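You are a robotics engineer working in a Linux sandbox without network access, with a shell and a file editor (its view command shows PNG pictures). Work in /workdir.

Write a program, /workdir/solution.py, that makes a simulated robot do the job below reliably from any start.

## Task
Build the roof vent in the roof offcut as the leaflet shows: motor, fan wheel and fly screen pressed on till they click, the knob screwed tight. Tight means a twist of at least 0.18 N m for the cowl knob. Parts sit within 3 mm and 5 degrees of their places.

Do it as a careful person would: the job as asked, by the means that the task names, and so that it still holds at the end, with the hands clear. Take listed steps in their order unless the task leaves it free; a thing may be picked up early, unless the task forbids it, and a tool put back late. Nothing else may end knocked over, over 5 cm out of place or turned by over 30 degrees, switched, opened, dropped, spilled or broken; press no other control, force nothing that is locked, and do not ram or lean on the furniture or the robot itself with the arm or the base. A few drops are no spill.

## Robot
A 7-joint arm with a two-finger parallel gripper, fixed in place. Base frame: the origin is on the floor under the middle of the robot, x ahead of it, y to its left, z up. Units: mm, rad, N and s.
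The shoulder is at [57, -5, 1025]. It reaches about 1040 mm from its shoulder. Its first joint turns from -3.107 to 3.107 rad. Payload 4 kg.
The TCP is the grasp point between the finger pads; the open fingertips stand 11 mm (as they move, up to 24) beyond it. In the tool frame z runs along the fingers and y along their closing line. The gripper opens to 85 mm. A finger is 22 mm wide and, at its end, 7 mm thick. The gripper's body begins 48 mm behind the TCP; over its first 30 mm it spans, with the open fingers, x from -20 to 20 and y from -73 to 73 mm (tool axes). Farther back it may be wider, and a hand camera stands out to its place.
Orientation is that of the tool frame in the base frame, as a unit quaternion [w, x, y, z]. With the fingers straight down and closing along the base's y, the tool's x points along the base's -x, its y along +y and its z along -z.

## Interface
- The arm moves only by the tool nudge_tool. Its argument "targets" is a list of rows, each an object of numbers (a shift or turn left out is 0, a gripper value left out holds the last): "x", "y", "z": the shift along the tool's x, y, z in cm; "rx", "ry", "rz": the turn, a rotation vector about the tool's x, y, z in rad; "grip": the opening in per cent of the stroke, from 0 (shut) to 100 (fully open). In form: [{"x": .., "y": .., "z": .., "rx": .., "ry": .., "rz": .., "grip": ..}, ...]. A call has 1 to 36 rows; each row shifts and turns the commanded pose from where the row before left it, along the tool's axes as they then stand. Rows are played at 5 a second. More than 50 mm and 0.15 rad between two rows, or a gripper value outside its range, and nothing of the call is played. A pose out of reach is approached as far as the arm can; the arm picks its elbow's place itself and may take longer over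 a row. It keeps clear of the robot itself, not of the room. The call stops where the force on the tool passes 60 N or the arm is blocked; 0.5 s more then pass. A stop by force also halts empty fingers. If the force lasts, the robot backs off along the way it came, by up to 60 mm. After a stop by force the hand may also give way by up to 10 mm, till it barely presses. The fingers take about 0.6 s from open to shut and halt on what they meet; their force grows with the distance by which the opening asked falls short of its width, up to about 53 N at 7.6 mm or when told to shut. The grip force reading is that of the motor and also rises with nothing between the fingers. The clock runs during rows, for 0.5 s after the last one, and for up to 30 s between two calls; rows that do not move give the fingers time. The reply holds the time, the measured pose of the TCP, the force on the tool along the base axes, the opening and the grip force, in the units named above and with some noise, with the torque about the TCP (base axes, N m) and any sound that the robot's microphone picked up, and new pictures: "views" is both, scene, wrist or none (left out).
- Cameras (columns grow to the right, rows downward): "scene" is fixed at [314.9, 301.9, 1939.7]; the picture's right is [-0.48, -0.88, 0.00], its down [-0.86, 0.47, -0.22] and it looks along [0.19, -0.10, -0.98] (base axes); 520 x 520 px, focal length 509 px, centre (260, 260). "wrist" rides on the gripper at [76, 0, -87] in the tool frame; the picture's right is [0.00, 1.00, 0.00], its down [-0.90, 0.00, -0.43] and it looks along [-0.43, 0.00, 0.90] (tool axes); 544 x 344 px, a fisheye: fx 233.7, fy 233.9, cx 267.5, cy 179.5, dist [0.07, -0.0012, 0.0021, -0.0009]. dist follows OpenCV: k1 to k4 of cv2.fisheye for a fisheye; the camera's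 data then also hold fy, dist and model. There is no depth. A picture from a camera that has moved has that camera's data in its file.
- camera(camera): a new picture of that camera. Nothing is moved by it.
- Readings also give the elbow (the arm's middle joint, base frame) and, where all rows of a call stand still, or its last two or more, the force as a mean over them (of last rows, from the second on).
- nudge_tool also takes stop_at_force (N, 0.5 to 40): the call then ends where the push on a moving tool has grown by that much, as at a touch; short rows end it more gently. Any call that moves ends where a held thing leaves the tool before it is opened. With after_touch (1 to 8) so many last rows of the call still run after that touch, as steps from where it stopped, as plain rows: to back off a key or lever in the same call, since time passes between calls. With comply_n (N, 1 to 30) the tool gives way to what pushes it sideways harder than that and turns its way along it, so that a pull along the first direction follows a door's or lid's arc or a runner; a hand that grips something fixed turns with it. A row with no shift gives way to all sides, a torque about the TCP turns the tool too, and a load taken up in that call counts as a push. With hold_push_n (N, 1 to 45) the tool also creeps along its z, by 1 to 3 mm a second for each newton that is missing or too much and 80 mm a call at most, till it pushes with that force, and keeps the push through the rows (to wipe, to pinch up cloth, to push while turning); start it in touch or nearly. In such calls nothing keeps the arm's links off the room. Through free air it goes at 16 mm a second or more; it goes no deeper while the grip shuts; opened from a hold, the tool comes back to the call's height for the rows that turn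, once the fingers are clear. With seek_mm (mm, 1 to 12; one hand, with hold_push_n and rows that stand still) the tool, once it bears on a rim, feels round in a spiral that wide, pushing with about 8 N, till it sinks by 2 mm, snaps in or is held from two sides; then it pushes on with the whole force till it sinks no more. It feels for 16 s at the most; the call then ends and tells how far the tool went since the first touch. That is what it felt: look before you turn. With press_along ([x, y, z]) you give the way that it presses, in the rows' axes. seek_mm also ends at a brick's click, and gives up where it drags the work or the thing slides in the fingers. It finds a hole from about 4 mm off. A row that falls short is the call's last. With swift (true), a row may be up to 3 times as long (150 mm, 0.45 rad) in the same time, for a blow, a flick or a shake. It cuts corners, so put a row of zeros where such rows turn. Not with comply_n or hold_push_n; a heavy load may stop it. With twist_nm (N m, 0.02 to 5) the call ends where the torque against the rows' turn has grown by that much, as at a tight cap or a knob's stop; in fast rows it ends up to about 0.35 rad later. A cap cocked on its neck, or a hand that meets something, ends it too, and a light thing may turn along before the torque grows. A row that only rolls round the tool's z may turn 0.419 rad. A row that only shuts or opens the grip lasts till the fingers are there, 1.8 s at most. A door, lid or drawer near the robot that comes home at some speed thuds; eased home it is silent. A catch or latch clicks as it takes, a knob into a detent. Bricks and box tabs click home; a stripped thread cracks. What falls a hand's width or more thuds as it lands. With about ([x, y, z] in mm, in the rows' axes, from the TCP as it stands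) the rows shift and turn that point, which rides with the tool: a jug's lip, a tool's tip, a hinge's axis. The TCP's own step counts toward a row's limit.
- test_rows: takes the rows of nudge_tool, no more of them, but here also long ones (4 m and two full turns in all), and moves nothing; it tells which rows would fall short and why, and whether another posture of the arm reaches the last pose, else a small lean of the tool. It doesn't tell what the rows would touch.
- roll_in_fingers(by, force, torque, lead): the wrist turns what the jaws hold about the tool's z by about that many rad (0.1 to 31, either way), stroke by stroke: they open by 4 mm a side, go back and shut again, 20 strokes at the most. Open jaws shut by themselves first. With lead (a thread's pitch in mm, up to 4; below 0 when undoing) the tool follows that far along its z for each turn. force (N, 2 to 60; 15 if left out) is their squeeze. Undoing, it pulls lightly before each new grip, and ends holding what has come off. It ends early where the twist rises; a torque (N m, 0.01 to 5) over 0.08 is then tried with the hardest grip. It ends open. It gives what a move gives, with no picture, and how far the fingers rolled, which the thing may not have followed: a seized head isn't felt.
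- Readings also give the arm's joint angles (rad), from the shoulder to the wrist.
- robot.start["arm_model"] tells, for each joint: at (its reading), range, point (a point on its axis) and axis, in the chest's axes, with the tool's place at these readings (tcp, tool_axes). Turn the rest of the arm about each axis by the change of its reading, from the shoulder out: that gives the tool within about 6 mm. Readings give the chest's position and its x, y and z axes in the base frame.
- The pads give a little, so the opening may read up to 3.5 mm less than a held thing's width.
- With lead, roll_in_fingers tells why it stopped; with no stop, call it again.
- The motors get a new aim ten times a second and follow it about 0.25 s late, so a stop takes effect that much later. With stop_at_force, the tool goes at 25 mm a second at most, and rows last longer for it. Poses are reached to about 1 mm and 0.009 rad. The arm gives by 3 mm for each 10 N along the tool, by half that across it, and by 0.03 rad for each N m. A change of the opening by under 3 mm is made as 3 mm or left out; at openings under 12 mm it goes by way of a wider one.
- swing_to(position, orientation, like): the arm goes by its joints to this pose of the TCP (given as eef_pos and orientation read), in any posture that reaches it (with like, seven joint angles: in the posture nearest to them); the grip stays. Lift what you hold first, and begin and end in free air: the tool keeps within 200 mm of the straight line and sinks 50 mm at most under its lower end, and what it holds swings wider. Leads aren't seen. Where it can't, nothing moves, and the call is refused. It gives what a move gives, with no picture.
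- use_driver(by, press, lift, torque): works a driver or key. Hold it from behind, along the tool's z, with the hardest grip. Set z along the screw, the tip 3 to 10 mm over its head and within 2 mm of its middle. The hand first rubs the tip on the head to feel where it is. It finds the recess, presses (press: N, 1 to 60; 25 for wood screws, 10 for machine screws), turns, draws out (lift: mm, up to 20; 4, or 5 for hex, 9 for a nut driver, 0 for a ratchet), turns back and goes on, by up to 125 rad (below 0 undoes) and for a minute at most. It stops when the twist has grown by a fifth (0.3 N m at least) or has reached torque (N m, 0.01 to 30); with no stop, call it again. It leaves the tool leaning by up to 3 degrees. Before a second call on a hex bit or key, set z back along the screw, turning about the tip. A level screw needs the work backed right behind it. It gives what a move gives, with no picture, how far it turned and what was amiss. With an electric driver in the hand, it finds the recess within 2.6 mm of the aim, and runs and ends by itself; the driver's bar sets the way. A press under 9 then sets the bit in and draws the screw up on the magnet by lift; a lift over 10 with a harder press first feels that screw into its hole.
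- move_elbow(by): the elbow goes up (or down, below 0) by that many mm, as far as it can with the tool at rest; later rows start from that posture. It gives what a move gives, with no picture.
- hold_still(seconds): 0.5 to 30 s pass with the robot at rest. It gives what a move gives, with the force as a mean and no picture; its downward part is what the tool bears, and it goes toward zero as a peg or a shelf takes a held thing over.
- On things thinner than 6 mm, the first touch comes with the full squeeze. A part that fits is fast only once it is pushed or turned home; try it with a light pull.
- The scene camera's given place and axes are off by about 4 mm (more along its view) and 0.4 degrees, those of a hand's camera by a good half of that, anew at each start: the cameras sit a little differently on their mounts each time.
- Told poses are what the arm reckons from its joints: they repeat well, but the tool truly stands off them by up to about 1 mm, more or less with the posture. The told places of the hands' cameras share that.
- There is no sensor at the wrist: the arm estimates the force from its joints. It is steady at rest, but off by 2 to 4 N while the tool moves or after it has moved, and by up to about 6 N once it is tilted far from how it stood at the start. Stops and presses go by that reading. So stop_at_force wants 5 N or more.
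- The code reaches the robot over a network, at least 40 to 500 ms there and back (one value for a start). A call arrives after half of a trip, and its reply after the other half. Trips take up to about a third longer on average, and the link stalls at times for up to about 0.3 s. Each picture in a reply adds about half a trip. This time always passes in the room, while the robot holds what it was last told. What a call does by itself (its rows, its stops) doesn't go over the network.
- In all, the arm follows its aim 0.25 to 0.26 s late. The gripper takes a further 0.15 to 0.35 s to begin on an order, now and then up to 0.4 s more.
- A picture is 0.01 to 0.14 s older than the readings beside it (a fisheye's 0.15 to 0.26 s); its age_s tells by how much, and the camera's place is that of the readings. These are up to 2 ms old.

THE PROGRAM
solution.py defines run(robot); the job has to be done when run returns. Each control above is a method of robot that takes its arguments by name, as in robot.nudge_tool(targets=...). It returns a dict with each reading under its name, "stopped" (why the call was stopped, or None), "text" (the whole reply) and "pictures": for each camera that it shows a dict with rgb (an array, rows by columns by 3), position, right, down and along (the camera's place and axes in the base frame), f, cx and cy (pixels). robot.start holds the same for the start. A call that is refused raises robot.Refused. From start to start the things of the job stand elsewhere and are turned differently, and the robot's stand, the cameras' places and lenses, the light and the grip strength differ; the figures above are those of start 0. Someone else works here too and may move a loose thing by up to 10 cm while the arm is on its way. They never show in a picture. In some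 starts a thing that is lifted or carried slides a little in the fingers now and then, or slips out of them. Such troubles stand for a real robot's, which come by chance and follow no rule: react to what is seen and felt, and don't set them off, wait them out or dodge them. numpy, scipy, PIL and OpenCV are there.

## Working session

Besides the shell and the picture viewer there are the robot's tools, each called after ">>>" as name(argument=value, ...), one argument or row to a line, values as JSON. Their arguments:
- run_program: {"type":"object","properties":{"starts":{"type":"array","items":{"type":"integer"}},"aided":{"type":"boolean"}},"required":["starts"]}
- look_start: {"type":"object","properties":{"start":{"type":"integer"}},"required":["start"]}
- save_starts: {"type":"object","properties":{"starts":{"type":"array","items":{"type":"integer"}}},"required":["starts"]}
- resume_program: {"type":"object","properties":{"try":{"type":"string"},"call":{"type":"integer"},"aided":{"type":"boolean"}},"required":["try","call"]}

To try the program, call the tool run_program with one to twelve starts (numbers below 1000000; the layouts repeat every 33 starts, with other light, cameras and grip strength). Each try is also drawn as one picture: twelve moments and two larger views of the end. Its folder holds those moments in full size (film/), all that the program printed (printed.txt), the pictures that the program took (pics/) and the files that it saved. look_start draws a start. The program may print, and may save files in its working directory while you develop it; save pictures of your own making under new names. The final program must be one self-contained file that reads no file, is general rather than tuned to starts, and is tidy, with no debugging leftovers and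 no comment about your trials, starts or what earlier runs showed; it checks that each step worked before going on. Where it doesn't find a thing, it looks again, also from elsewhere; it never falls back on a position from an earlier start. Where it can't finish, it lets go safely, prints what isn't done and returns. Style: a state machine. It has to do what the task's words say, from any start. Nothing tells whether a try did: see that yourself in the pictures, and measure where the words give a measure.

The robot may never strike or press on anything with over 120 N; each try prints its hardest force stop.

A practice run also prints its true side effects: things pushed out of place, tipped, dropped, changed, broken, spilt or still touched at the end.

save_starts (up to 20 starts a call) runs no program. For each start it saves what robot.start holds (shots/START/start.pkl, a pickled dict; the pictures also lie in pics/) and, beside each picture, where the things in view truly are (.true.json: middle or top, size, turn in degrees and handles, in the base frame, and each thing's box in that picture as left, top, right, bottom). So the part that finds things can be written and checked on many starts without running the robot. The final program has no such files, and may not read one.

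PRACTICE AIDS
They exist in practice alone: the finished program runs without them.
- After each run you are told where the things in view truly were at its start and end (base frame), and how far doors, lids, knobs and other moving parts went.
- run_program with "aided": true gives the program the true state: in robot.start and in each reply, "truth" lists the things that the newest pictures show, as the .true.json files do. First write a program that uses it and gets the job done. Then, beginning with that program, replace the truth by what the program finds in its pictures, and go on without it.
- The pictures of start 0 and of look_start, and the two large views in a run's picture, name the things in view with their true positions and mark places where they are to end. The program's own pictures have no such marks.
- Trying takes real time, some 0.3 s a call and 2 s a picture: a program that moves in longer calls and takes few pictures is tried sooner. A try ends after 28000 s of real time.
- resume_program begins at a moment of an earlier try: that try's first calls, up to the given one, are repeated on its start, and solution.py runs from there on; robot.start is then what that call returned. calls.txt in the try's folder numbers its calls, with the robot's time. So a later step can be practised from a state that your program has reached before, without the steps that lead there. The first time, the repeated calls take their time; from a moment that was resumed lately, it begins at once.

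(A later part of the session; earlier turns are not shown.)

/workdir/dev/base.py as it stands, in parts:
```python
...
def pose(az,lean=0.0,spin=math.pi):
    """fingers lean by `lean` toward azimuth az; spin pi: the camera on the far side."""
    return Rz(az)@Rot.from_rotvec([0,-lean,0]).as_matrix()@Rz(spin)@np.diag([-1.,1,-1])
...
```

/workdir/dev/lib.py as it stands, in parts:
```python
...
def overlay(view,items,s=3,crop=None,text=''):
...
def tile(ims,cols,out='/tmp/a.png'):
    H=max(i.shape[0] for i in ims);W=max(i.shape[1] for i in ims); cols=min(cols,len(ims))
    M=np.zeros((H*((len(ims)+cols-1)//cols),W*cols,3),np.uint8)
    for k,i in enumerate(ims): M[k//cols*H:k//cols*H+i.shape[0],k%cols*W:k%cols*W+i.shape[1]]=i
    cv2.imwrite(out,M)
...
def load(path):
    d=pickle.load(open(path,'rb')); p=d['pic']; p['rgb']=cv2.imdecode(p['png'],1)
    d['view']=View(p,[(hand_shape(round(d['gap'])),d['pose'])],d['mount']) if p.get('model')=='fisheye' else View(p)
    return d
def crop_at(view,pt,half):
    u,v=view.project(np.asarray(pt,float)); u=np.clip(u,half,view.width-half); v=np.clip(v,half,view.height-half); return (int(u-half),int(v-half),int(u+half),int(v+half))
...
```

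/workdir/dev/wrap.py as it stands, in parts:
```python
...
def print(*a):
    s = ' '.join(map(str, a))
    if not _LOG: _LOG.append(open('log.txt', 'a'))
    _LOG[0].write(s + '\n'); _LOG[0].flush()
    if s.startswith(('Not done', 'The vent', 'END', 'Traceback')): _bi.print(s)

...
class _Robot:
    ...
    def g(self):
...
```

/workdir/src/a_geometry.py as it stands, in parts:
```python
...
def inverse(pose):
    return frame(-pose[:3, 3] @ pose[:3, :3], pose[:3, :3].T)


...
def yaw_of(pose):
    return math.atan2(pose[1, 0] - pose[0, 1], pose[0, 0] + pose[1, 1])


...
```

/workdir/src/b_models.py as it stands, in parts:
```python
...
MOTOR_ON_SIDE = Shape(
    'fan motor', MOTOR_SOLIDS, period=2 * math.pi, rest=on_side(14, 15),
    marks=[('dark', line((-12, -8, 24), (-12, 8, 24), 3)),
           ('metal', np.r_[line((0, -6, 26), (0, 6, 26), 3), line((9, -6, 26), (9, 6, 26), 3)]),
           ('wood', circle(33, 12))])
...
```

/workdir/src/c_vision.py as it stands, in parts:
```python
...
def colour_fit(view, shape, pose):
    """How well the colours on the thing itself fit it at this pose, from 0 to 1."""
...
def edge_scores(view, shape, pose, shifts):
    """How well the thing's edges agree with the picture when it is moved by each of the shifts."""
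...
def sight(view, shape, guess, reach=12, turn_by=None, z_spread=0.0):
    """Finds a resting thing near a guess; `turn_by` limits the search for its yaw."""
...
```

```bash
cd /workdir; cat dev/wrap.py dev/inject.py dev/build.sh dev/log.sh dev/sum.sh dev/ed.py dev/lib.py; ls runs/025_start133 | head -30; cut -c1-220 runs/025_start133/log.txt | head -60
```

```text
# ======================================================================== development wrapper
import pickle as _pk, time as _tm, traceback as _tb
np.set_printoptions(precision=2, suppress=True, linewidth=200)
_SKIP = ('t:', 'eef', 'orient', 'force:', 'wrist_t', 'finger_gap', 'gripper_f', 'joint', 'elbow', 'chest')
_G = dict(n=0, truth={}, job=None, state='', calls=0, t=0)
_run = run
import builtins as _bi
_LOG = []
def print(*a):
    s = ' '.join(map(str, a))
    if not _LOG: _LOG.append(open('log.txt', 'a'))
    _LOG[0].write(s + '\n'); _LOG[0].flush()
    if s.startswith(('Not done', 'The vent', 'END', 'Traceback')): _bi.print(s)

def _td(t):
    t = t['things'] if isinstance(t, dict) else t
    return {x['name']: x for x in t or []}

class _Robot:
    def __init__(s, r): s._r = r; s.start = r.start; s.Refused = r.Refused
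    def __getattr__(s, name):
        f = getattr(s._r, name)
        def call(**kw):
            _G['calls'] += 1
            try: d = f(**kw)
            except s.Refused as e: print('      REFUSED', name, str(e)[:300]); raise
            x = [l[:220] for l in d['text'].split('\n') if l and not l.startswith(_SKIP)]
            _G['t'] = d.get('t', _G['t'])
            if name == 'camera':
                _G['n'] += 1; _G['truth'] = _td(d.get('truth')); j = _G['job']
                p = d['pictures'][kw['camera']]; p = dict(p, rgb=None, png=cv2.imencode('.png', p['rgb'])[1])
                _pk.dump(dict(pic=p, pose=j.arm.pose, gap=j.arm.gap, mount=j.arm.mount, truth=_G['truth'], level=j.planner.level, state=_G['state'],
                              part=j.part.shape.name if j.part else None, held=j.arm.held[1] if j.arm.held else None,
                              things={k: v[1] for k, v in j.things.items()}, lost_at=j.lost_at), open(f"v{_G['n']:03d}.pkl", 'wb'))
                print(f"      [{_G['calls']}] picture v{_G['n']:03d} {kw['camera']}")
            else:
                o = {k: v for k, v in kw.items() if k not in ('targets', 'position', 'orientation', 'like', 'press_along')}
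                r = kw.get('targets', [])
                print(f"      [{_G['calls']}] t{d['t']:.0f} {name[:5]} {len(r) or ''}{' g%.0f' % (r[0]['grip'] * .85) if r and 'grip' in r[0] else ''} {o or ''} p{d['eef_pos']} F{d['force']}{' T%.2f' % d['wrist_torque'][2] if _G['state'] in ('screw', 'tighten') else ''} gap {d['finger_gap']} q{np.round(d['joint angles'], 1).tolist()}", d['stopped'] or '', x or '')
            return d
        return call

def _cmp(shape, pose):
    t = _G['truth'].get(shape.name)
    c = apply(pose, Z * shape.skin[:, 2].max() / 2)
    s = f"c{c.round(1)} yaw {math.degrees(yaw_of(pose @ inverse(shape.rest))):.1f} tilt {math.degrees(tilt_of(pose)):.1f}"
    return s + (f" | true {t['centre']} yaw {t.get('yaw')} tilt {t.get('tilt')} err {(c - t['centre']).round(1)}" if t else '')

_fit = fit
def fit(views, shape, *a, **k):
    f = _fit(views, shape, *a, **k)
    if _G['state'] not in ('survey', 'search', 'locate'): print(f"    fit {shape.name} sup {f.support:.2f}/{f.count}", _cmp(shape, f.pose))
    return f

_NAMED = {k: v for k, v in list(globals().items()) if isinstance(v, Shape)}
def _enc(o):
    if isinstance(o, Shape): return ('shape!', next(k for k, v in _NAMED.items() if v is o))
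    if isinstance(o, Part): return ('part!', PARTS.index(o))
    if isinstance(o, np.ndarray): return ('array!', o.tolist())
    if isinstance(o, np.generic): return o.item()
    if isinstance(o, dict): return {k: _enc(v) for k, v in o.items()}
    if isinstance(o, (list, tuple, set)): return (tuple if isinstance(o, tuple) else type(o))(_enc(v) for v in o)
    return o
def _dec(o):
    if isinstance(o, tuple) and len(o) == 2 and isinstance(o[0], str) and o[0].endswith('!'):
        return {'shape!': lambda v: _NAMED[v], 'part!': lambda v: PARTS[v], 'array!': np.array}[o[0]](o[1])
    if isinstance(o, dict): return {k: _dec(v) for k, v in o.items()}
    if isinstance(o, (list, tuple, set)): return type(o)(_dec(v) for v in o)
    return o
def _snap(j, name):
    skip = ('robot', 'planner', 'arm')
    return dict(state=name, calls=_G['calls'], **{tag: _enc({k: v for k, v in vars(o).items() if k not in skip and not (o is j and k == 'things')})
                             for tag, o in (('job', j), ('arm', j.arm), ('planner', j.planner))})
def _resume(robot, snap, start):
    robot.start = dict(robot.start, **start)
    j = Job(robot)
    for tag, o in (('job', j), ('arm', j.arm), ('planner', j.planner)): vars(o).update({k: v for k, v in _dec(snap[tag]).items() if k in vars(o)})
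    j.things = j.planner.things; _G['calls'] = snap['calls']
    c = j.arm.clicks; h = j.arm.held; j.arm.held = None; j.arm.note(robot.start); j.arm.clicks = c; j.arm.held = h
    Job.unwind, keep = (lambda self: (setattr(Job, 'unwind', keep), State[snap['state'].upper()])[1]), Job.unwind
    return j

def _state(name):
    f = getattr(Job, name)
    def g(self):
        _G['job'] = self; _G['state'] = name
        print(f"== {name} {self.part.shape.name if self.part else ''} t{_G['t']:.0f} call {_G['calls']}"); t0 = _tm.process_time()
        _pk.dump(_snap(self, name), open(f"s{_G['calls']:04d}_{name}.pkl", 'wb'))
        r = f(self)
        if name == 'survey':
            for sh, p in self.things.values(): print('    thing', sh.name, _cmp(sh, p))
        if name in ('search', 'locate'):
            th = self.things.get(self.part.shape.name); t = _G['truth'].get(self.part.shape.name)
            print('FOUND', f"v{_G['n']:03d}", r.name, _cmp(*th) if th else f'nothing | true {t and (t["centre"], t["tilt"])}')
        if name == 'calibrate': print('    mount', self.arm.mount[:3, 3], turn_of(self.arm.mount[:3, :3]) * 1000, 'level', self.planner.level)
        if name == 'approach' and r is State.REACH:
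            for tag, T in (('pick', self.things[self.part.shape.name][1] @ self.grasp_plan), ('put', self.target @ self.grasp_plan)):
                print(f"    plan {tag} {T[:3, 3].round(0)} lean {math.pi - tilt_of(T):.2f} span {self.planner.span(T):.0f} q{self.planner.posture(T)[0].round(1)}")
        print(f"    cpu {_tm.process_time() - t0:.1f}")
        return r
    setattr(Job, name, g)
for _s in State:
    if _s is not State.DONE: _state(_s.name.lower())

def run(robot):
    try: _run(_Robot(robot))
    except Exception: print(_tb.format_exc())
    print('END t', _G['t'], 'calls', _G['calls'], 'pictures', _G['n'])

# practice only: lets parts fall on the way
import random as _rnd, os as _os
_R = _rnd.Random(); _DONE = set(); _ARM = {}
_P = {'square seal': .4, 'vent body': .4, 'fan motor': .6, 'fan wheel': .5, 'fly screen': .5, 'vent cowl': .5, 'cowl knob': .9}
_play = Arm.play
def _drop_play(self, rows, **o):
    if self.held and _G['state'] in ('carry', 'align') and not o and len(rows) > 3:
        name = self.held[0].name; job = _G['job']
        if name not in _DONE and (job.on_offcut(job.target) or _R.random() < .25):
            if name not in _ARM: _ARM[name] = 'none' if _R.random() > _P[name] else 'align' if _R.random() < .1 else 'carry'
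            if _ARM[name] == _G['state']:
                _DONE.add(name); n = len(rows) - 3; k = min(n - 1, 30, int(n * _R.uniform(.05, 1)))
                rows = [dict(r) for r in rows[:k + 3]]; rows[max(k - 1, 0)]['grip'] = (self.gap + 5) / .85
                print(f'INJECT {name} at row {k} of {n}')
                held, self.held = self.held, None
                _play(self, rows); _play(self, [{'grip': 0.0}]); self.held = held
                raise Dropped
    return _play(self, rows, **o)
Arm.play = _drop_play
#!/bin/bash
cd /workdir; cat src/[a-z]_*.py > solution.py; [ "$1" = final ] || cat dev/wrap.py $1 >> solution.py; python3 -c "import solution" && wc -l solution.py
#!/bin/bash
# log.sh run from-pattern lines
sed -n "/$2/,\$p" /workdir/runs/$1/log.txt | grep -v '    cpu\|picture v' | sed "s/stopped in row \([0-9]*\): the force on the tool changed.*/TOUCH \1/; s/'mean force: [^']*',\? \?//; s/\[\]$//; s/^ *//" | cut -c1-${4:-200} | head -${3:-60}
#!/bin/bash
# sum.sh RUNPREFIX [width] [lines]
for d in /workdir/runs/$1*; do echo "#### $(basename $d)"; awk '/^== /{st=$2 " " $4 " c" $NF} /^[a-zA-Z]/{l=$0; sub(/^[a-z]+ [a-z]+: /,"",l); if (l !~ /slipped out|^END/) print st " > " l} /REFUSED|force on the tool passed|blocked/{print st " :: " substr($0,7,330)} /left the tool/ && !/gap 3[0-9]/{print st " :: REAL SLIP"}' $d/log.txt | sed 's/\.0\b//g; s/  */ /g' | cut -c1-${2:-200} | head -${3:-30}; done
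def sub(path, a, b, n=1):
    s=open(path).read(); assert s.count(a)>=1,(path,a); open(path,'w').write(s.replace(a,b,n))
def method(path, name, text, indent='    '):
    """replace a def (up to the next def/class/comment line of same or lower indent)"""
    import re
    s=open(path).read(); i=s.index(f'\n{indent}def {name}(')+1
    m=re.search(r'\n\n+(?=( {0,%d})(def |class |# --|@))'%len(indent), s[i:]); j=i+m.start() if m else len(s.rstrip('\n'))
    open(path,'w').write(s[:i]+text.strip('\n')+s[j:])
G,M,V,P,A,J=['/workdir/src/'+n for n in ('a_geometry.py','b_models.py','c_vision.py','d_planning.py','e_arm.py','f_job.py')]
import glob,pickle,json,time,sys
for _f in sorted(glob.glob('/workdir/src/[a-z]_*.py')): exec(compile(open(_f).read(),_f,'exec'),globals())
np.set_printoptions(precision=2,suppress=True,linewidth=200)
SH=dict(seal=SEAL,body=BODY,motor=MOTOR_ON_SIDE,wheel=WHEEL,screen=SCREEN,cowl=COWL,knob=KNOB,offcut=OFFCUT,leaflet=LEAFLET)
def tdict(t):
    t=t['things'] if isinstance(t,dict) else t
    return {x['name'].split()[-1]:x for x in t or []}
def qR(q): return Rotation.from_quat([q[1],q[2],q[3],q[0]]).as_matrix()
def overlay(view,items,s=3,crop=None,text=''):
    im=cv2.resize(view.picture['rgb'][:,:,::-1],None,fx=s,fy=s,interpolation=cv2.INTER_CUBIC)
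    for sh,pose in items:
        pts,px,n=view.edges(sh,pose)
        if len(px)==0: continue
        off,ok=view.nearest_edges(px,n,1.5)
        for u,o,k in zip(px,off,ok):
            cv2.circle(im,(int((u[0]+.5)*s*16-8),int((u[1]+.5)*s*16-8)),16,(0,255,0) if k and abs(o)<1 else (0,0,255),-1,cv2.LINE_AA,4)
    if crop: im=im[int(crop[1]*s):int(crop[3]*s),int(crop[0]*s):int(crop[2]*s)].copy()
    cv2.putText(im,text,(4,14),0,0.5,(0,255,255),1)
    return im
def tile(ims,cols,out='/tmp/a.png'):
    H=max(i.shape[0] for i in ims);W=max(i.shape[1] for i in ims); cols=min(cols,len(ims))
    M=np.zeros((H*((len(ims)+cols-1)//cols),W*cols,3),np.uint8)
    for k,i in enumerate(ims): M[k//cols*H:k//cols*H+i.shape[0],k%cols*W:k%cols*W+i.shape[1]]=i
    cv2.imwrite(out,M)
SHAPES={s.name:s for s in (SEAL,BODY,MOTOR,WHEEL,SCREEN,COWL,KNOB,OFFCUT,LEAFLET)}
def load(path):
    d=pickle.load(open(path,'rb')); p=d['pic']; p['rgb']=cv2.imdecode(p['png'],1)
    d['view']=View(p,[(hand_shape(round(d['gap'])),d['pose'])],d['mount']) if p.get('model')=='fisheye' else View(p)
    return d
def crop_at(view,pt,half):
    u,v=view.project(np.asarray(pt,float)); u=np.clip(u,half,view.width-half); v=np.clip(v,half,view.height-half); return (int(u-half),int(v-half),int(u+half),int(v+half))
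def case_setup(c):
    views=[]
    for d in c['ds']:
        p=dict(d['pic']); p['rgb']=cv2.imdecode(p['png'],1); views.append(View(p,[(hand_shape(round(d['gap'])),d['pose'])],d['mount']))
    d=c['ds'][0]; pl=Planner(pickle.load(open('/workdir/shots/0/start.pkl','rb'))); pl.level=d['level']
    pl.things={k:(MOTOR_ON_SIDE if k=='fan motor' and tilt_of(p)>1 else SHAPES[k],p) for k,p in d['things'].items() if k!=c['part']}
    for v in views: v.cover+=pl.things.values()
    part=next(p for p in PARTS if p.shape.name==c['part'])
    return views,pl,part,d['lost_at']
def centre_of(shape,pose): return apply(pose,Z*shape.skin[:,2].max()/2)
calls.txt
film
film.png
log.txt
pics
printed.txt
s0000_unwind.pkl
s0003_survey.pkl
s0017_recover.pkl
s0018_recover.pkl
s0019_recover.pkl
s0020_recover.pkl
s0021_recover.pkl
s0022_recover.pkl
s0023_recover.pkl
s0024_recover.pkl
s0025_recover.pkl
s0026_recover.pkl
s0027_recover.pkl
s0028_recover.pkl
s0029_recover.pkl
s0030_recover.pkl
s0031_recover.pkl
s0032_give_up.pkl
solution.py
v001.pkl
v002.pkl
v003.pkl
v004.pkl
v005.pkl
== unwind  t0 call 0
      [1] t1 nudge 1 g85  p[393.4, 237.1, 1169.7] F[0.0, 0.0, 0.0] gap 85.2 q[0.5, 0.2, -0.1, 1.2, 0.0, 1.7, 2.5]  ['mean force: [0.0, -0.01, -0.01]']
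      [2] t3 nudge 4  p[393.4, 237.0, 1159.7] F[1.2, 1.0, -0.3] gap 85.2 q[0.5, 0.2, -0.1, 1.2, 0.0, 1.7, 2.5]  ['mean force: [1.07, 0.91, -0.44]']
      [3] t11 swing   p[507.9, 319.0, 1159.9] F[1.4, -0.9, -0.9] gap 85.2 q[0.6, 0.2, -0.0, 1.4, 0.0, 1.1, 0.0]  
    cpu 0.0
== survey  t11 call 3
      [4] t16 nudge 21  p[197.0, 533.1, 1160.1] F[1.5, -0.8, -2.0] gap 85.2 q[1.0, 0.2, -0.4, 1.4, 0.1, 1.1, -0.1]  ['mean force: [1.31, -0.67, -1.97]']
      [5] picture v001 scene
      [6] picture v002 wrist
      [7] t36 nudge 23  p[538.8, 274.9, 1158.4] F[1.6, -0.4, -1.0] gap 85.2 q[0.5, 0.2, -0.0, 1.4, -0.0, 1.1, 0.0]  ['mean force: [1.64, -0.58, -0.76]']
      [8] picture v003 scene
      [9] picture v004 wrist
      [10] t56 nudge 23  p[588.1, -152.7, 1159.5] F[1.9, -0.8, 0.0] gap 85.2 q[0.0, 0.2, 0.4, 1.4, -0.1, 1.1, 0.1]  ['mean force: [2.08, -0.96, -0.15]']
      [11] picture v005 scene
      [12] picture v006 wrist
      [13] t81 nudge 16  p[458.8, -379.0, 1160.3] F[0.9, -0.2, -0.9] gap 85.2 q[-0.3, 0.2, 0.6, 1.4, -0.2, 1.1, 0.2]  ['mean force: [0.7, -0.32, -0.73]']
      [14] picture v007 scene
      [15] picture v008 wrist
      [16] t113 nudge 36  p[268.8, 377.9, 1159.8] F[1.0, 0.1, -1.8] gap 85.2 q[0.6, -0.0, -0.6, 1.6, 0.2, 1.1, -0.5]  
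      [17] t122 nudge 23  p[-12.6, 452.7, 1157.6] F[3.4, -1.2, -1.2] gap 85.2 q[2.6, -0.0, 0.8, 1.6, 0.2, 1.0, -0.3]  ["out of reach, approached as far as the arm can: row 16 (row 16: the arm would meet the robot's body;
setting up: the arm fell short
== recover  t122 call 17
      [18] t124 nudge 6  p[-12.2, 452.2, 1173.2] F[1.4, -0.4, -0.9] gap 85.2 q[3.0, -0.1, 1.2, 1.6, 0.2, 1.1, -0.4]  ["out of reach, approached as far as the arm can: row 2 (row 2: the arm would meet the robot's body; sh
setting up: the arm fell short
== recover  t124 call 18
      [19] t125 nudge 6  p[-12.3, 452.2, 1173.1] F[1.6, -0.4, -0.8] gap 85.2 q[3.0, -0.1, 1.2, 1.6, 0.2, 1.1, -0.4]  ["out of reach, approached as far as the arm can: row 1 (row 1: the arm would meet the robot's body; sh
setting up: the arm fell short
== recover  t125 call 19
      [20] t126 nudge 6  p[-12.3, 452.2, 1173.1] F[1.5, -0.4, -0.8] gap 85.2 q[3.0, -0.1, 1.2, 1.6, 0.2, 1.1, -0.4]  ["out of reach, approached as far as the arm can: row 1 (row 1: the arm would meet the robot's body; sh
setting up: the arm fell short
== recover  t126 call 20
      [21] t127 nudge 6  p[-12.3, 452.2, 1173.1] F[1.5, -0.5, -0.9] gap 85.2 q[3.0, -0.1, 1.2, 1.6, 0.2, 1.1, -0.4]  ["out of reach, approached as far as the arm can: row 1 (row 1: the arm would meet the robot's body; sh
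setting up: the arm fell short
== recover  t127 call 21
      [22] t128 nudge 6  p[-12.3, 452.2, 1173.1] F[1.4, -0.4, -0.9] gap 85.2 q[3.0, -0.1, 1.2, 1.6, 0.2, 1.1, -0.4]  ["out of reach, approached as far as the arm can: row 1 (row 1: the arm would meet the robot's body; sh
setting up: the arm fell short
== recover  t128 call 22
      [23] t129 nudge 6  p[-12.3, 452.2, 1173.1] F[1.4, -0.4, -0.9] gap 85.2 q[3.0, -0.1, 1.2, 1.6, 0.2, 1.1, -0.4]  ["out of reach, approached as far as the arm can: row 1 (row 1: the arm would meet the robot's body; sh
setting up: the arm fell short
== recover  t129 call 23
      [24] t130 nudge 6  p[-12.3, 452.2, 1173.1] F[1.5, -0.4, -0.9] gap 85.2 q[3.0, -0.1, 1.2, 1.6, 0.2, 1.1, -0.4]  ["out of reach, approached as far as the arm can: row 1 (row 1: the arm would meet the robot's body; sh
setting up: the arm fell short
== recover  t130 call 24
      [25] t131 nudge 6  p[-12.3, 452.2, 1173.1] F[1.5, -0.5, -0.9] gap 85.2 q[3.0, -0.1, 1.2, 1.6, 0.2, 1.1, -0.4]  ["out of reach, approached as far as the arm can: row 1 (row 1: the arm would meet the robot's body; sh
setting up: the arm fell short
== recover  t131 call 25
      [26] t132 nudge 6  p[-12.3, 452.2, 1173.1] F[1.5, -0.4, -0.9] gap 85.2 q[3.0, -0.1, 1.2, 1.6, 0.2, 1.1, -0.4]  ["out of reach, approached as far as the arm can: row 1 (row 1: the arm would meet the robot's body; sh
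setting up: the arm fell short
== recover  t132 call 26
      [27] t134 nudge 6  p[-12.3, 452.2, 1173.1] F[1.5, -0.4, -0.8] gap 85.2 q[3.0, -0.1, 1.2, 1.6, 0.2, 1.1, -0.4]  ["out of reach, approached as far as the arm can: row 1 (row 1: the arm would meet the robot's body; sh
setting up: the arm fell short
== recover  t134 call 27
      [28] t135 nudge 6  p[-12.3, 452.2, 1173.1] F[1.6, -0.4, -0.8] gap 85.2 q[3.0, -0.1, 1.2, 1.6, 0.2, 1.1, -0.4]  ["out of reach, approached as far as the arm can: row 1 (row 1: the arm would meet the robot's body; sh
setting up: the arm fell short
== recover  t135 call 28
      [29] t136 nudge 6  p[-12.3, 452.2, 1173.1] F[1.5, -0.4, -0.8] gap 85.2 q[3.0, -0.1, 1.2, 1.6, 0.2, 1.1, -0.4]  ["out of reach, approached as far as the arm can: row 1 (row 1: the arm would meet the robot's body; sh
setting up: the arm fell short
== recover  t136 call 29
      [30] t137 nudge 6  p[-12.3, 452.2, 1173.1] F[1.5, -0.4, -0.8] gap 85.2 q[3.0, -0.1, 1.2, 1.6, 0.2, 1.1, -0.4]  ["out of reach, approached as far as the arm can: row 1 (row 1: the arm would meet the robot's body; sh
setting up: the arm fell short
```

```bash
cd /workdir; ls shots | head -50; ls dev; cat dev/show.py dev/zt.py dev/zoom.py dev/resume.py
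```

```text
0
1
10
11
12
13
14
15
16
17
18
19
2
20
21
22
23
24
25
26
27
28
29
3
30
31
32
33
34
35
36
37
38
39
4
40
41
42
43
44
45
46
47
48
49
5
50
51
52
6
base.py
build.sh
cases.pkl
cases.py
ed.py
ex1.py
ex2.py
ex3.py
ex4.py
ex5.py
ex6.py
ex7.py
ex8.py
ex9.py
geo.py
inject.py
lb.sh
lib.py
locbench.py
locshow.py
log.sh
mont.py
resume.py
show.py
sum.sh
t1.py
t2.py
t3.py
t4.py
t5.py
t6.py
t7.py
t8.py
t9.py
t_close.py
t_scene.py
t_scene2.py
wrap.py
zoom.py
zt.py
"""show.py cols scale run:n[:part,part] ... : overlays of believed poses"""
exec(open('/workdir/dev/lib.py').read())
ims=[]
for a in sys.argv[3:]:
    run,n,*r=a.split(':'); d=load(f'/workdir/runs/{run}/v{int(n):03d}.pkl'); v=d['view']
    names=[k for k in d['things'] if r and any(x in k for x in r[0].split(','))]
    items=[(MOTOR_ON_SIDE if k=='fan motor' and tilt_of(d['things'][k])>1 else SHAPES[k],d['pose']@d['held'] if k==d['part'] and d['held'] is not None else d['things'][k]) for k in names]
    ims.append(overlay(v,items,float(sys.argv[2]),text=f"{a} {d['state']} {d['part']}"))
tile(ims,int(sys.argv[1]))
"""zt.py cols half run:n[:partword] ... : crops round the true place of the part"""
exec(open('/workdir/dev/lib.py').read())
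ims=[]
for a in sys.argv[3:]:
    run,n,*r=a.split(':'); d=load(f'/workdir/runs/{run}/v{int(n):03d}.pkl'); v=d['view']; k=next(x for x in d['truth'] if r[0] in x) if r else d['part']
    t=d['truth'].get(k); c=t['centre'] if t else d['things'][k][:3,3]; h=int(sys.argv[2])
    ims.append(overlay(v,[],150/h,crop_at(v,c,h),text=f"{a[-9:]} {d['state']} {t and t['tilt']}"))
tile(ims,int(sys.argv[1]))
"""zoom.py cols half run:n[:t] ... : crops round the part, believed pose (or true place with :t)"""
exec(open('/workdir/dev/lib.py').read())
ims=[]
for a in sys.argv[3:]:
    run,n,*r=a.split(':'); d=load(f'/workdir/runs/{run}/v{int(n):03d}.pkl'); v=d['view']; k=d['part']
    pose=d['pose']@d['held'] if d['held'] is not None else d['things'][k]
    sh=MOTOR_ON_SIDE if k=='fan motor' and tilt_of(pose)>1 else SHAPES[k]; h=int(sys.argv[2])
    ims.append(overlay(v,[] if r==['n'] else [(sh,pose)],220/h,crop_at(v,apply(pose,Z*10),h),text=f"{a} {d['state']}"))
tile(ims,int(sys.argv[1]))
"""resume.py RUN CALL [extra.py] : builds solution.py to go on from the state entered after that call"""
import sys,glob,pickle,subprocess
run,call=sys.argv[1],int(sys.argv[2])
fs=sorted(glob.glob(f'/workdir/runs/{run}/s{call:04d}_*.pkl'),key=lambda f:'next_part' not in f); print(fs)
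snap=pickle.load(open(fs[0],'rb'))
st=pickle.load(open('/workdir/shots/0/start.pkl','rb')) if False else None
s0=pickle.load(open('/workdir/shots/0/start.pkl','rb'))
start={'arm_model':{k:(v.tolist() if hasattr(v,'tolist') else v) for k,v in s0['arm_model'].items()}}
open('/tmp/res.py','w').write(f'''
inf = math.inf
_SNAP = {snap!r}
_START = {start!r}
def _run(robot):
    _resume(robot, _SNAP, _START).run()
'''+(open(sys.argv[3]).read() if len(sys.argv)>3 else ''))
subprocess.run(['/workdir/dev/build.sh','/tmp/res.py'])
```

```bash
cd /workdir; dev/sum.sh 025_start134 200 30; grep -n "== approach fan motor" runs/025_start134/log.txt | head; dev/log.sh 025_start134 '== approach fan motor' 45 190
```

```text
#### 025_start134
carry body c60 > INJECT vent body at row 16 of 18
locate body c64 > FOUND v021 APPROACH c[666.6 152.8 923.3] yaw 0.7 tilt 9.1 | true [666, 153, 924] yaw -180 tilt 9 err [ 0.6 -0.2 -0.7]
approach body c92 > it is not where it was
locate body c95 > FOUND v031 APPROACH c[591. 357.7 886. ] yaw 47.1 tilt 8.1 | true [591, 358, 886] yaw -133 tilt 8 err [-0. -0.3 0. ]
approach motor c151 > it is not where it was
locate motor c154 > FOUND v048 APPROACH c[481.7 42.6 863.8] yaw 73.3 tilt 90 | true [481, 43, 864] yaw 73 tilt 90 err [ 0.7 -0.4 -0.2]
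grasp motor c169 > the grip missed
locate motor c174 > FOUND v054 APPROACH c[474. 33.2 863.8] yaw 70.9 tilt 90 | true [474, 33, 864] yaw 160 tilt 90 err [ 0. 0.2 -0.2]
reach motor c184 > it has been moved
locate motor c191 > FOUND v060 APPROACH c[470.4 24.6 863.8] yaw 70.9 tilt 90 | true [470, 24, 864] yaw 160 tilt 90 err [ 0.4 0.6 -0.2]
carry wheel c267 > INJECT fan wheel at row 5 of 11
locate wheel c271 > it does not lie where it was looked for
locate wheel c271 > FOUND v080 SEARCH nothing | true ([460, 102, 861], 180)
search wheel c278 > FOUND v082 LOCATE c[452.2 105.1 860.8] yaw 49.6 tilt 0 | true [460, 102, 861] yaw -70 tilt 180 err [-7.8 3.1 -0.2]
locate wheel c282 > FOUND v085 APPROACH c[460.8 102.2 870.5] yaw 49.6 tilt 0.6 | true [460, 102, 861] yaw -70 tilt 180 err [0.8 0.2 9.5]
grasp wheel c297 > the grip missed
locate wheel c302 > FOUND v091 APPROACH c[461.6 101.2 869.9] yaw 48.7 tilt 0.6 | true [461, 102, 861] yaw -71 tilt 180 err [ 0.6 -0.8 8.9]
grasp wheel c317 > the grip missed
locate wheel c322 > FOUND v097 APPROACH c[461.8 100.2 869.8] yaw 48.8 tilt 0.6 | true [462, 101, 861] yaw -71 tilt 180 err [-0.2 -0.8 8.8]
grasp wheel c337 > the grip missed
locate wheel c342 > FOUND v103 APPROACH c[464.4 97.1 869.9] yaw 48.1 tilt 0.6 | true [464, 97, 861] yaw -72 tilt 180 err [0.4 0.1 8.9]
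grasp wheel c357 > the grip missed
locate wheel c361 > FOUND v109 APPROACH c[465.5 95.6 870.1] yaw 47.7 tilt 0.4 | true [465, 96, 861] yaw -72 tilt 180 err [ 0.5 -0.4 9.1]
grasp wheel c376 > the grip missed
locate wheel c380 > FOUND v115 APPROACH c[465.4 95.3 870.4] yaw 47.7 tilt 0.5 | true [465, 96, 861] yaw -72 tilt 180 err [ 0.4 -0.7 9.4]
grasp wheel c395 > the grip missed
locate wheel c399 > FOUND v121 APPROACH c[465.8 94.4 870. ] yaw 48.1 tilt 0.6 | true [466, 95, 861] yaw -72 tilt 180 err [-0.2 -0.6 9. ]
grasp wheel c414 :: [417] t1023 nudge 1 g0 p[467.6, 94.2, 897.3] F[-0.8, 0.3, -0.2] gap 0 q[0.3, 0.4, 0, 1.8, -0, 0.9, 0.1] stopped in row 1: the force on the tool passed its limit at 60 N (the readin
grasp wheel c414 > the grip missed
locate wheel c419 > FOUND v127 APPROACH c[468.1 87.9 870.1] yaw 47.6 tilt 0.8 | true [468, 88, 861] yaw -72 tilt 180 err [ 0.1 -0.1 9.1]
304:== approach fan motor t360 call 151
321:== approach fan motor t384 call 161
358:== approach fan motor t442 call 181
390:== approach fan motor t499 call 198
429:== approach fan motor t565 call 218
== approach fan motor t360 call 151
[152] t362 nudge 1 g50  p[665.2, 149.4, 992.2] F[1.2, -2.6, 0.7] gap 50.2 q[0.3, 0.8, 0.2, 0.8, -0.2, 1.6, 0.1]  
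[153] t366 nudge 15  p[471.4, 37.9, 956.9] F[0.3, -0.5, 1.2] gap 49.5 q[0.3, 0.3, 0.3, 1.8, -0.1, 1.1, 0.1]  
fit fan motor sup 0.54/57 c[480.9  40.2 863.8] yaw 156.6 tilt 90.0 | true [481.0, 43.0, 864.0] yaw 73.0 tilt 90 err [-0.1 -2.8 -0.2]
fan motor: it is not where it was
== locate fan motor t366 call 154
[155] t370 nudge 1 g85  p[471.4, 37.9, 956.9] F[0.2, -0.4, 1.3] gap 85.1 q[0.3, 0.3, 0.3, 1.8, -0.1, 1.1, 0.1]  
[156] t374 nudge 16  p[467.1, 23.6, 990.1] F[1.5, 0.1, 0.5] gap 85.1 q[0.5, 0.3, 0.6, 1.7, -0.2, 1.2, -1.1]  
[158] t379 nudge 16  p[466.7, 23.6, 989.5] F[0.3, -1.9, 1.9] gap 85.1 q[0.3, 0.3, 0.3, 1.7, -0.1, 1.2, 0.1]  
[160] t384 nudge 16  p[466.4, 23.5, 989.9] F[0.4, -1.7, 0.7] gap 85.1 q[0.1, 0.3, 0.1, 1.7, -0.0, 1.1, 1.3]  
FOUND v048 APPROACH c[481.7  42.6 863.8] yaw 73.3 tilt 90.0 | true [481.0, 43.0, 864.0] yaw 73.0 tilt 90 err [ 0.7 -0.4 -0.2]
== approach fan motor t384 call 161
[162] t402 nudge 1 g50  p[466.4, 23.5, 989.8] F[0.3, -1.5, 1.1] gap 50.5 q[0.1, 0.3, 0.1, 1.7, -0.0, 1.1, 1.3]  
[163] t406 nudge 16  p[480.5, 36.7, 956.6] F[0.9, -1.1, 2.4] gap 50.5 q[0.3, 0.4, 0.3, 1.7, -0.1, 1.1, 0.1]  
fit fan motor sup 0.65/57 c[480.3  39.6 863.8] yaw 159.4 tilt 90.0 | true [481.0, 43.0, 864.0] yaw 73.0 tilt 90 err [-0.7 -3.4 -0.2]
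plan pick [486.  37. 877.] lean 0.00 span 457 q[ 0.1  0.5  0.   1.8  0.   0.8 -0.4]
plan put [486.  37. 877.] lean 0.00 span 457 q[ 0.1  0.5  0.   1.8 -0.   0.8  0.7]
== reach fan motor t406 call 164
[165] t412 nudge 10  p[485.6, 36.8, 911.4] F[0.3, -0.5, 1.4] gap 50.5 q[0.4, 0.4, 0.4, 1.8, -0.2, 0.9, -0.2]  
fit fan motor sup 0.64/55 c[480.4  34.8 863.8] yaw 163.9 tilt 90.0 | true [481.0, 43.0, 864.0] yaw 73.0 tilt 90 err [-0.6 -8.2 -0.2]
[167] t415 nudge 4  p[486.6, 33.3, 908.6] F[-0.3, -0.8, 0.2] gap 50.5 q[0.3, 0.4, 0.4, 1.8, -0.2, 0.9, -0.2]  
[168] t417 nudge 7 {'stop_at_force': 9} p[485.6, 33.1, 877.9] F[-0.1, -0.7, 2.0] gap 50.5 q[0.3, 0.5, 0.4, 1.8, -0.2, 0.9, -0.1]  
fit fan motor sup 0.35/52 c[478.6  34.2 863.8] yaw 167.3 tilt 90.0 | true [480.0, 45.0, 866.0] yaw 86.0 tilt 123 err [ -1.4 -10.8  -2.2]
== grasp fan motor t417 call 169
[170] t419 nudge 4  p[484.7, 33.5, 877.4] F[1.7, -0.2, 0.6] gap 50.5 q[0.3, 0.5, 0.3, 1.8, -0.2, 0.9, -0.1]  
[171] t421 nudge 4  p[484.5, 32.9, 877.2] F[1.2, -0.6, 0.5] gap 50.5 q[0.3, 0.5, 0.3, 1.8, -0.2, 0.8, -0.1]  
[172] t423 nudge 1 g0  p[484.5, 33.0, 877.4] F[0.7, -1.1, 0.8] gap 39.3 q[0.3, 0.5, 0.3, 1.8, -0.2, 0.8, -0.1]  
fan motor: the grip missed
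== recover fan motor t423 call 172
[173] t425 nudge 1 g50  p[484.3, 33.0, 877.1] F[0.6, -1.1, 0.7] gap 50.5 q[0.3, 0.5, 0.3, 1.8, -0.2, 0.8, -0.1]  
[174] t427 nudge 6  p[483.9, 32.7, 917.0] F[0.3, -0.9, -0.9] gap 50.5 q[0.3, 0.4, 0.4, 1.8, -0.2, 1.0, -0.1]  
== locate fan motor t427 call 174
[175] t428 nudge 1 g85  p[483.9, 32.7, 916.9] F[0.5, -0.8, -0.9] gap 85.1 q[0.3, 0.4, 0.4, 1.8, -0.2, 1.0, -0.1]  
[176] t433 nudge 16  p[499.8, 30.0, 1018.3] F[-0.7, -1.7, 0.3] gap 85.1 q[0.5, 0.4, 0.6, 1.6, -0.2, 1.3, -1.1]  
[178] t437 nudge 16  p[499.0, 29.0, 1018.6] F[1.6, -0.6, 0.4] gap 85.1 q[0.3, 0.3, 0.3, 1.5, -0.1, 1.3, 0.1]  
[180] t442 nudge 16  p[499.0, 30.1, 1018.6] F[0.9, -1.1, 0.8] gap 85.1 q[0.1, 0.3, 0.1, 1.5, -0.0, 1.3, 1.3]  
FOUND v054 APPROACH c[474.   33.2 863.8] yaw 70.9 tilt 90.0 | true [474.0, 33.0, 864.0] yaw 160.0 tilt 90 err [ 0.   0.2 -0.2]
== approach fan motor t442 call 181
[182] t465 nudge 1 g50  p[499.0, 30.1, 1018.6] F[0.6, -1.1, 0.4] gap 50.5 q[0.1, 0.3, 0.1, 1.5, -0.0, 1.3, 1.3]  
[183] t469 nudge 17  p[471.9, 27.2, 956.0] F[0.3, -0.7, 1.0] gap 50.5 q[0.3, 0.3, 0.3, 1.8, -0.1, 1.1, 0.1]  
fit fan motor sup 0.65/57 c[471.6  26.7 863.8] yaw 159.5 tilt 90.0 | true [474.0, 33.0, 864.0] yaw 160.0 tilt 90 err [-2.4 -6.3 -0.2]
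plan pick [477.  25. 877.] lean 0.00 span 448 q[ 0.1  0.5  0.   1.9 -0.   0.8 -0.4]
plan put [477.  25. 877.] lean 0.00 span 448 q[ 0.1  0.5  0.   1.9 -0.   0.8  0.7]
== reach fan motor t469 call 184
[185] t475 nudge 10  p[477.1, 24.7, 911.2] F[0.3, -2.0, 1.2] gap 50.5 q[0.3, 0.4, 0.4, 1.8, -0.2, 0.9, -0.2]  
```

```bash
cd /workdir; cat > /tmp/t.py <<'E'
exec(open('/workdir/dev/lib.py').read())
ims=[]
for n in (45,49,55,61):
    d=load(f'/workdir/runs/025_start134/v{n:03d}.pkl'); v=d['view']; k=d['part']; pose=d['things'][k]
    print(n,d['state'],d['truth'][k])
    f=sight(v,MOTOR_ON_SIDE,pose,16,None); g=sight(v,MOTOR_ON_SIDE,pose,16,0.1)
    for x in (f,g): print(x.support,x.count,math.degrees(yaw_of(x.pose@inverse(MOTOR_ON_SIDE.rest))),colour_fit(v,MOTOR_ON_SIDE,x.pose), edge_scores(v,MOTOR_ON_SIDE,x.pose,np.zeros((1,3))))
    c=crop_at(v,d['truth'][k]['centre'],40)
    ims+=[overlay(v,[],4,c),overlay(v,[(MOTOR_ON_SIDE,f.pose)],4,c),overlay(v,[(MOTOR_ON_SIDE,g.pose)],4,c)]
tile(ims,3)
E
python3 /tmp/t.py
```

```text
45 approach {'name': 'fan motor', 'centre': [481.0, 43.0, 864.0], 'size': [28.0, 28.0, 42.0], 'yaw': 73.0, 'tilt': 90, 'foot_top_z': [850.0, 878.0]}
0.543859649122807 57 156.64546507710233 0.98959905 [0.39]
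0.8023255813953488 86 74.28744318281728 0.9920337 [0.46]
49 approach {'name': 'fan motor', 'centre': [481.0, 43.0, 864.0], 'size': [28.0, 28.0, 42.0], 'yaw': 73.0, 'tilt': 90, 'foot_top_z': [850.0, 878.0]}
0.6491228070175439 57 159.44237331488603 0.84305865 [0.41]
0.7906976744186046 86 73.45904630592956 0.96934 [0.41]
55 approach {'name': 'fan motor', 'centre': [474.0, 33.0, 864.0], 'size': [28.0, 28.0, 42.0], 'yaw': 160.0, 'tilt': 90, 'foot_top_z': [847.0, 880.0]}
0.6491228070175439 57 159.5146825412689 0.84432644 [0.42]
0.8255813953488372 86 69.12669105233526 0.96203023 [0.45]
61 approach {'name': 'fan motor', 'centre': [470.0, 24.0, 864.0], 'size': [28.0, 28.0, 42.0], 'yaw': 160.0, 'tilt': 90, 'foot_top_z': [848.0, 881.0]}
0.8488372093023255 86 70.68668982272972 0.97051686 [0.49]
0.8488372093023255 86 70.61260636351587 0.97051686 [0.49]
```

View /tmp/a.png

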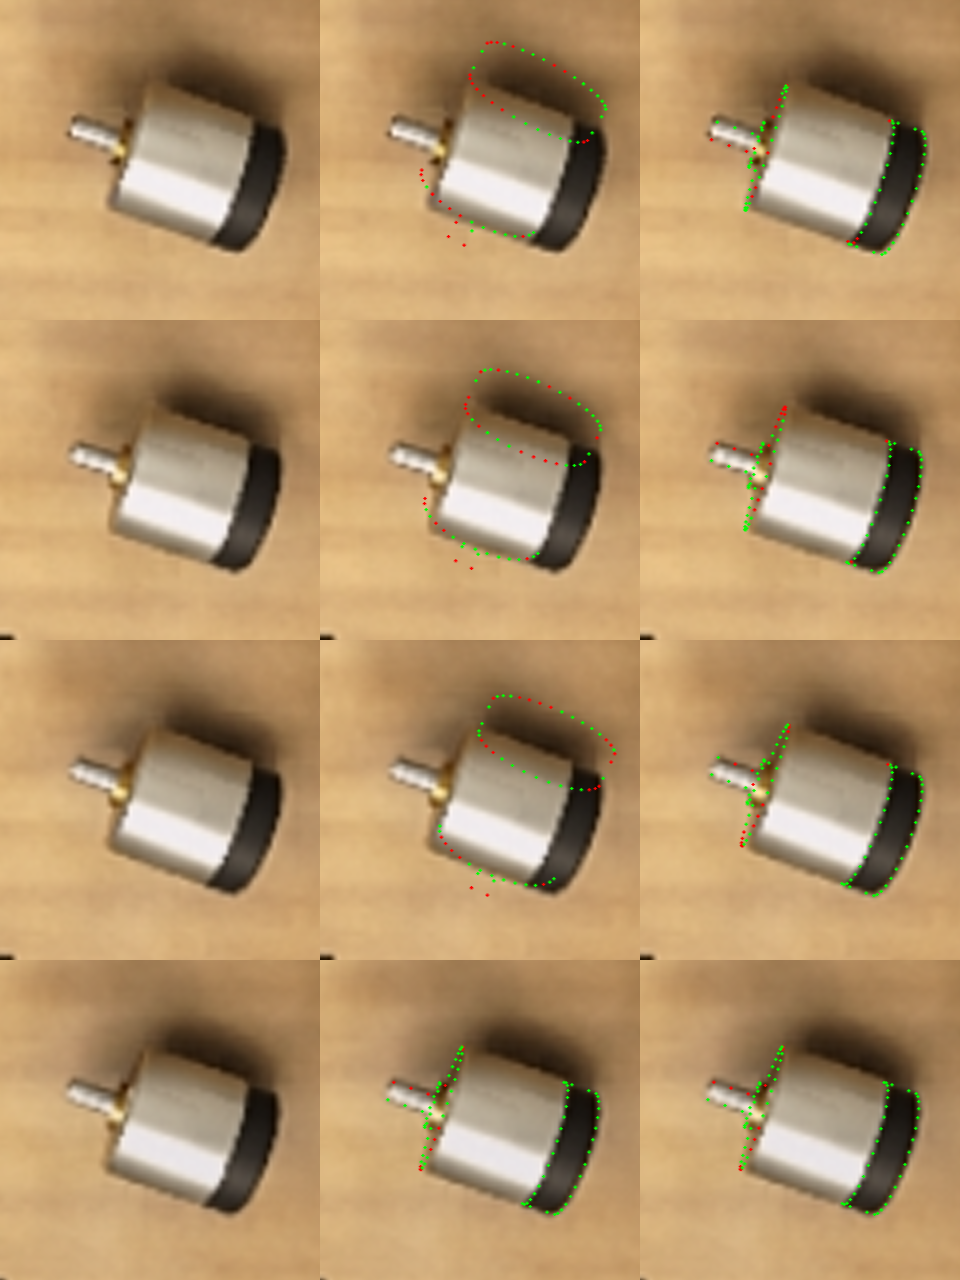

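```bash
cd /workdir; ls runs | sed 's/_.*//' | uniq -c | tr '\n' ' '; echo; for d in runs/*; do [ -f $d/log.txt ] && awk -v r=$(basename $d) '/^== /{st=$2 " " $4} /left the tool/ && !/gap 3[0-9]/{print r, st, $3, substr($0, index($0,"p["), 28)}' $d/log.txt; done | cut -c1-120
```

```text
      1 003       1 004       1 005       1 006       1 007       1 008       1 009       1 020      12 022       1 023      12 024      12 025 
022_start100 carry seal nudge p[502.3, 322.3, 933.4] F[0.3
022_start108 press screen stopped fly screen: stopped in row 3
024_start114 carry motor nudge p[541.1, 142.6, 905.9] F[-0.
025_start127 carry motor nudge p[446.2, 275.5, 903.3] F[0.4
025_start127 grasp motor nudge p[453.9, 268.6, 909.1] F[0.7
025_start128 grasp seal nudge p[514.9, 355.9, 895.1] F[-0.
025_start128 grasp screen nudge p[472.6, -128.7, 924.1] F[0.
025_start129 carry motor nudge p[638.2, 249.7, 983.3] F[1.0
025_start131 carry cowl nudge p[587.6, 16.6, 922.2] F[0.6,
```

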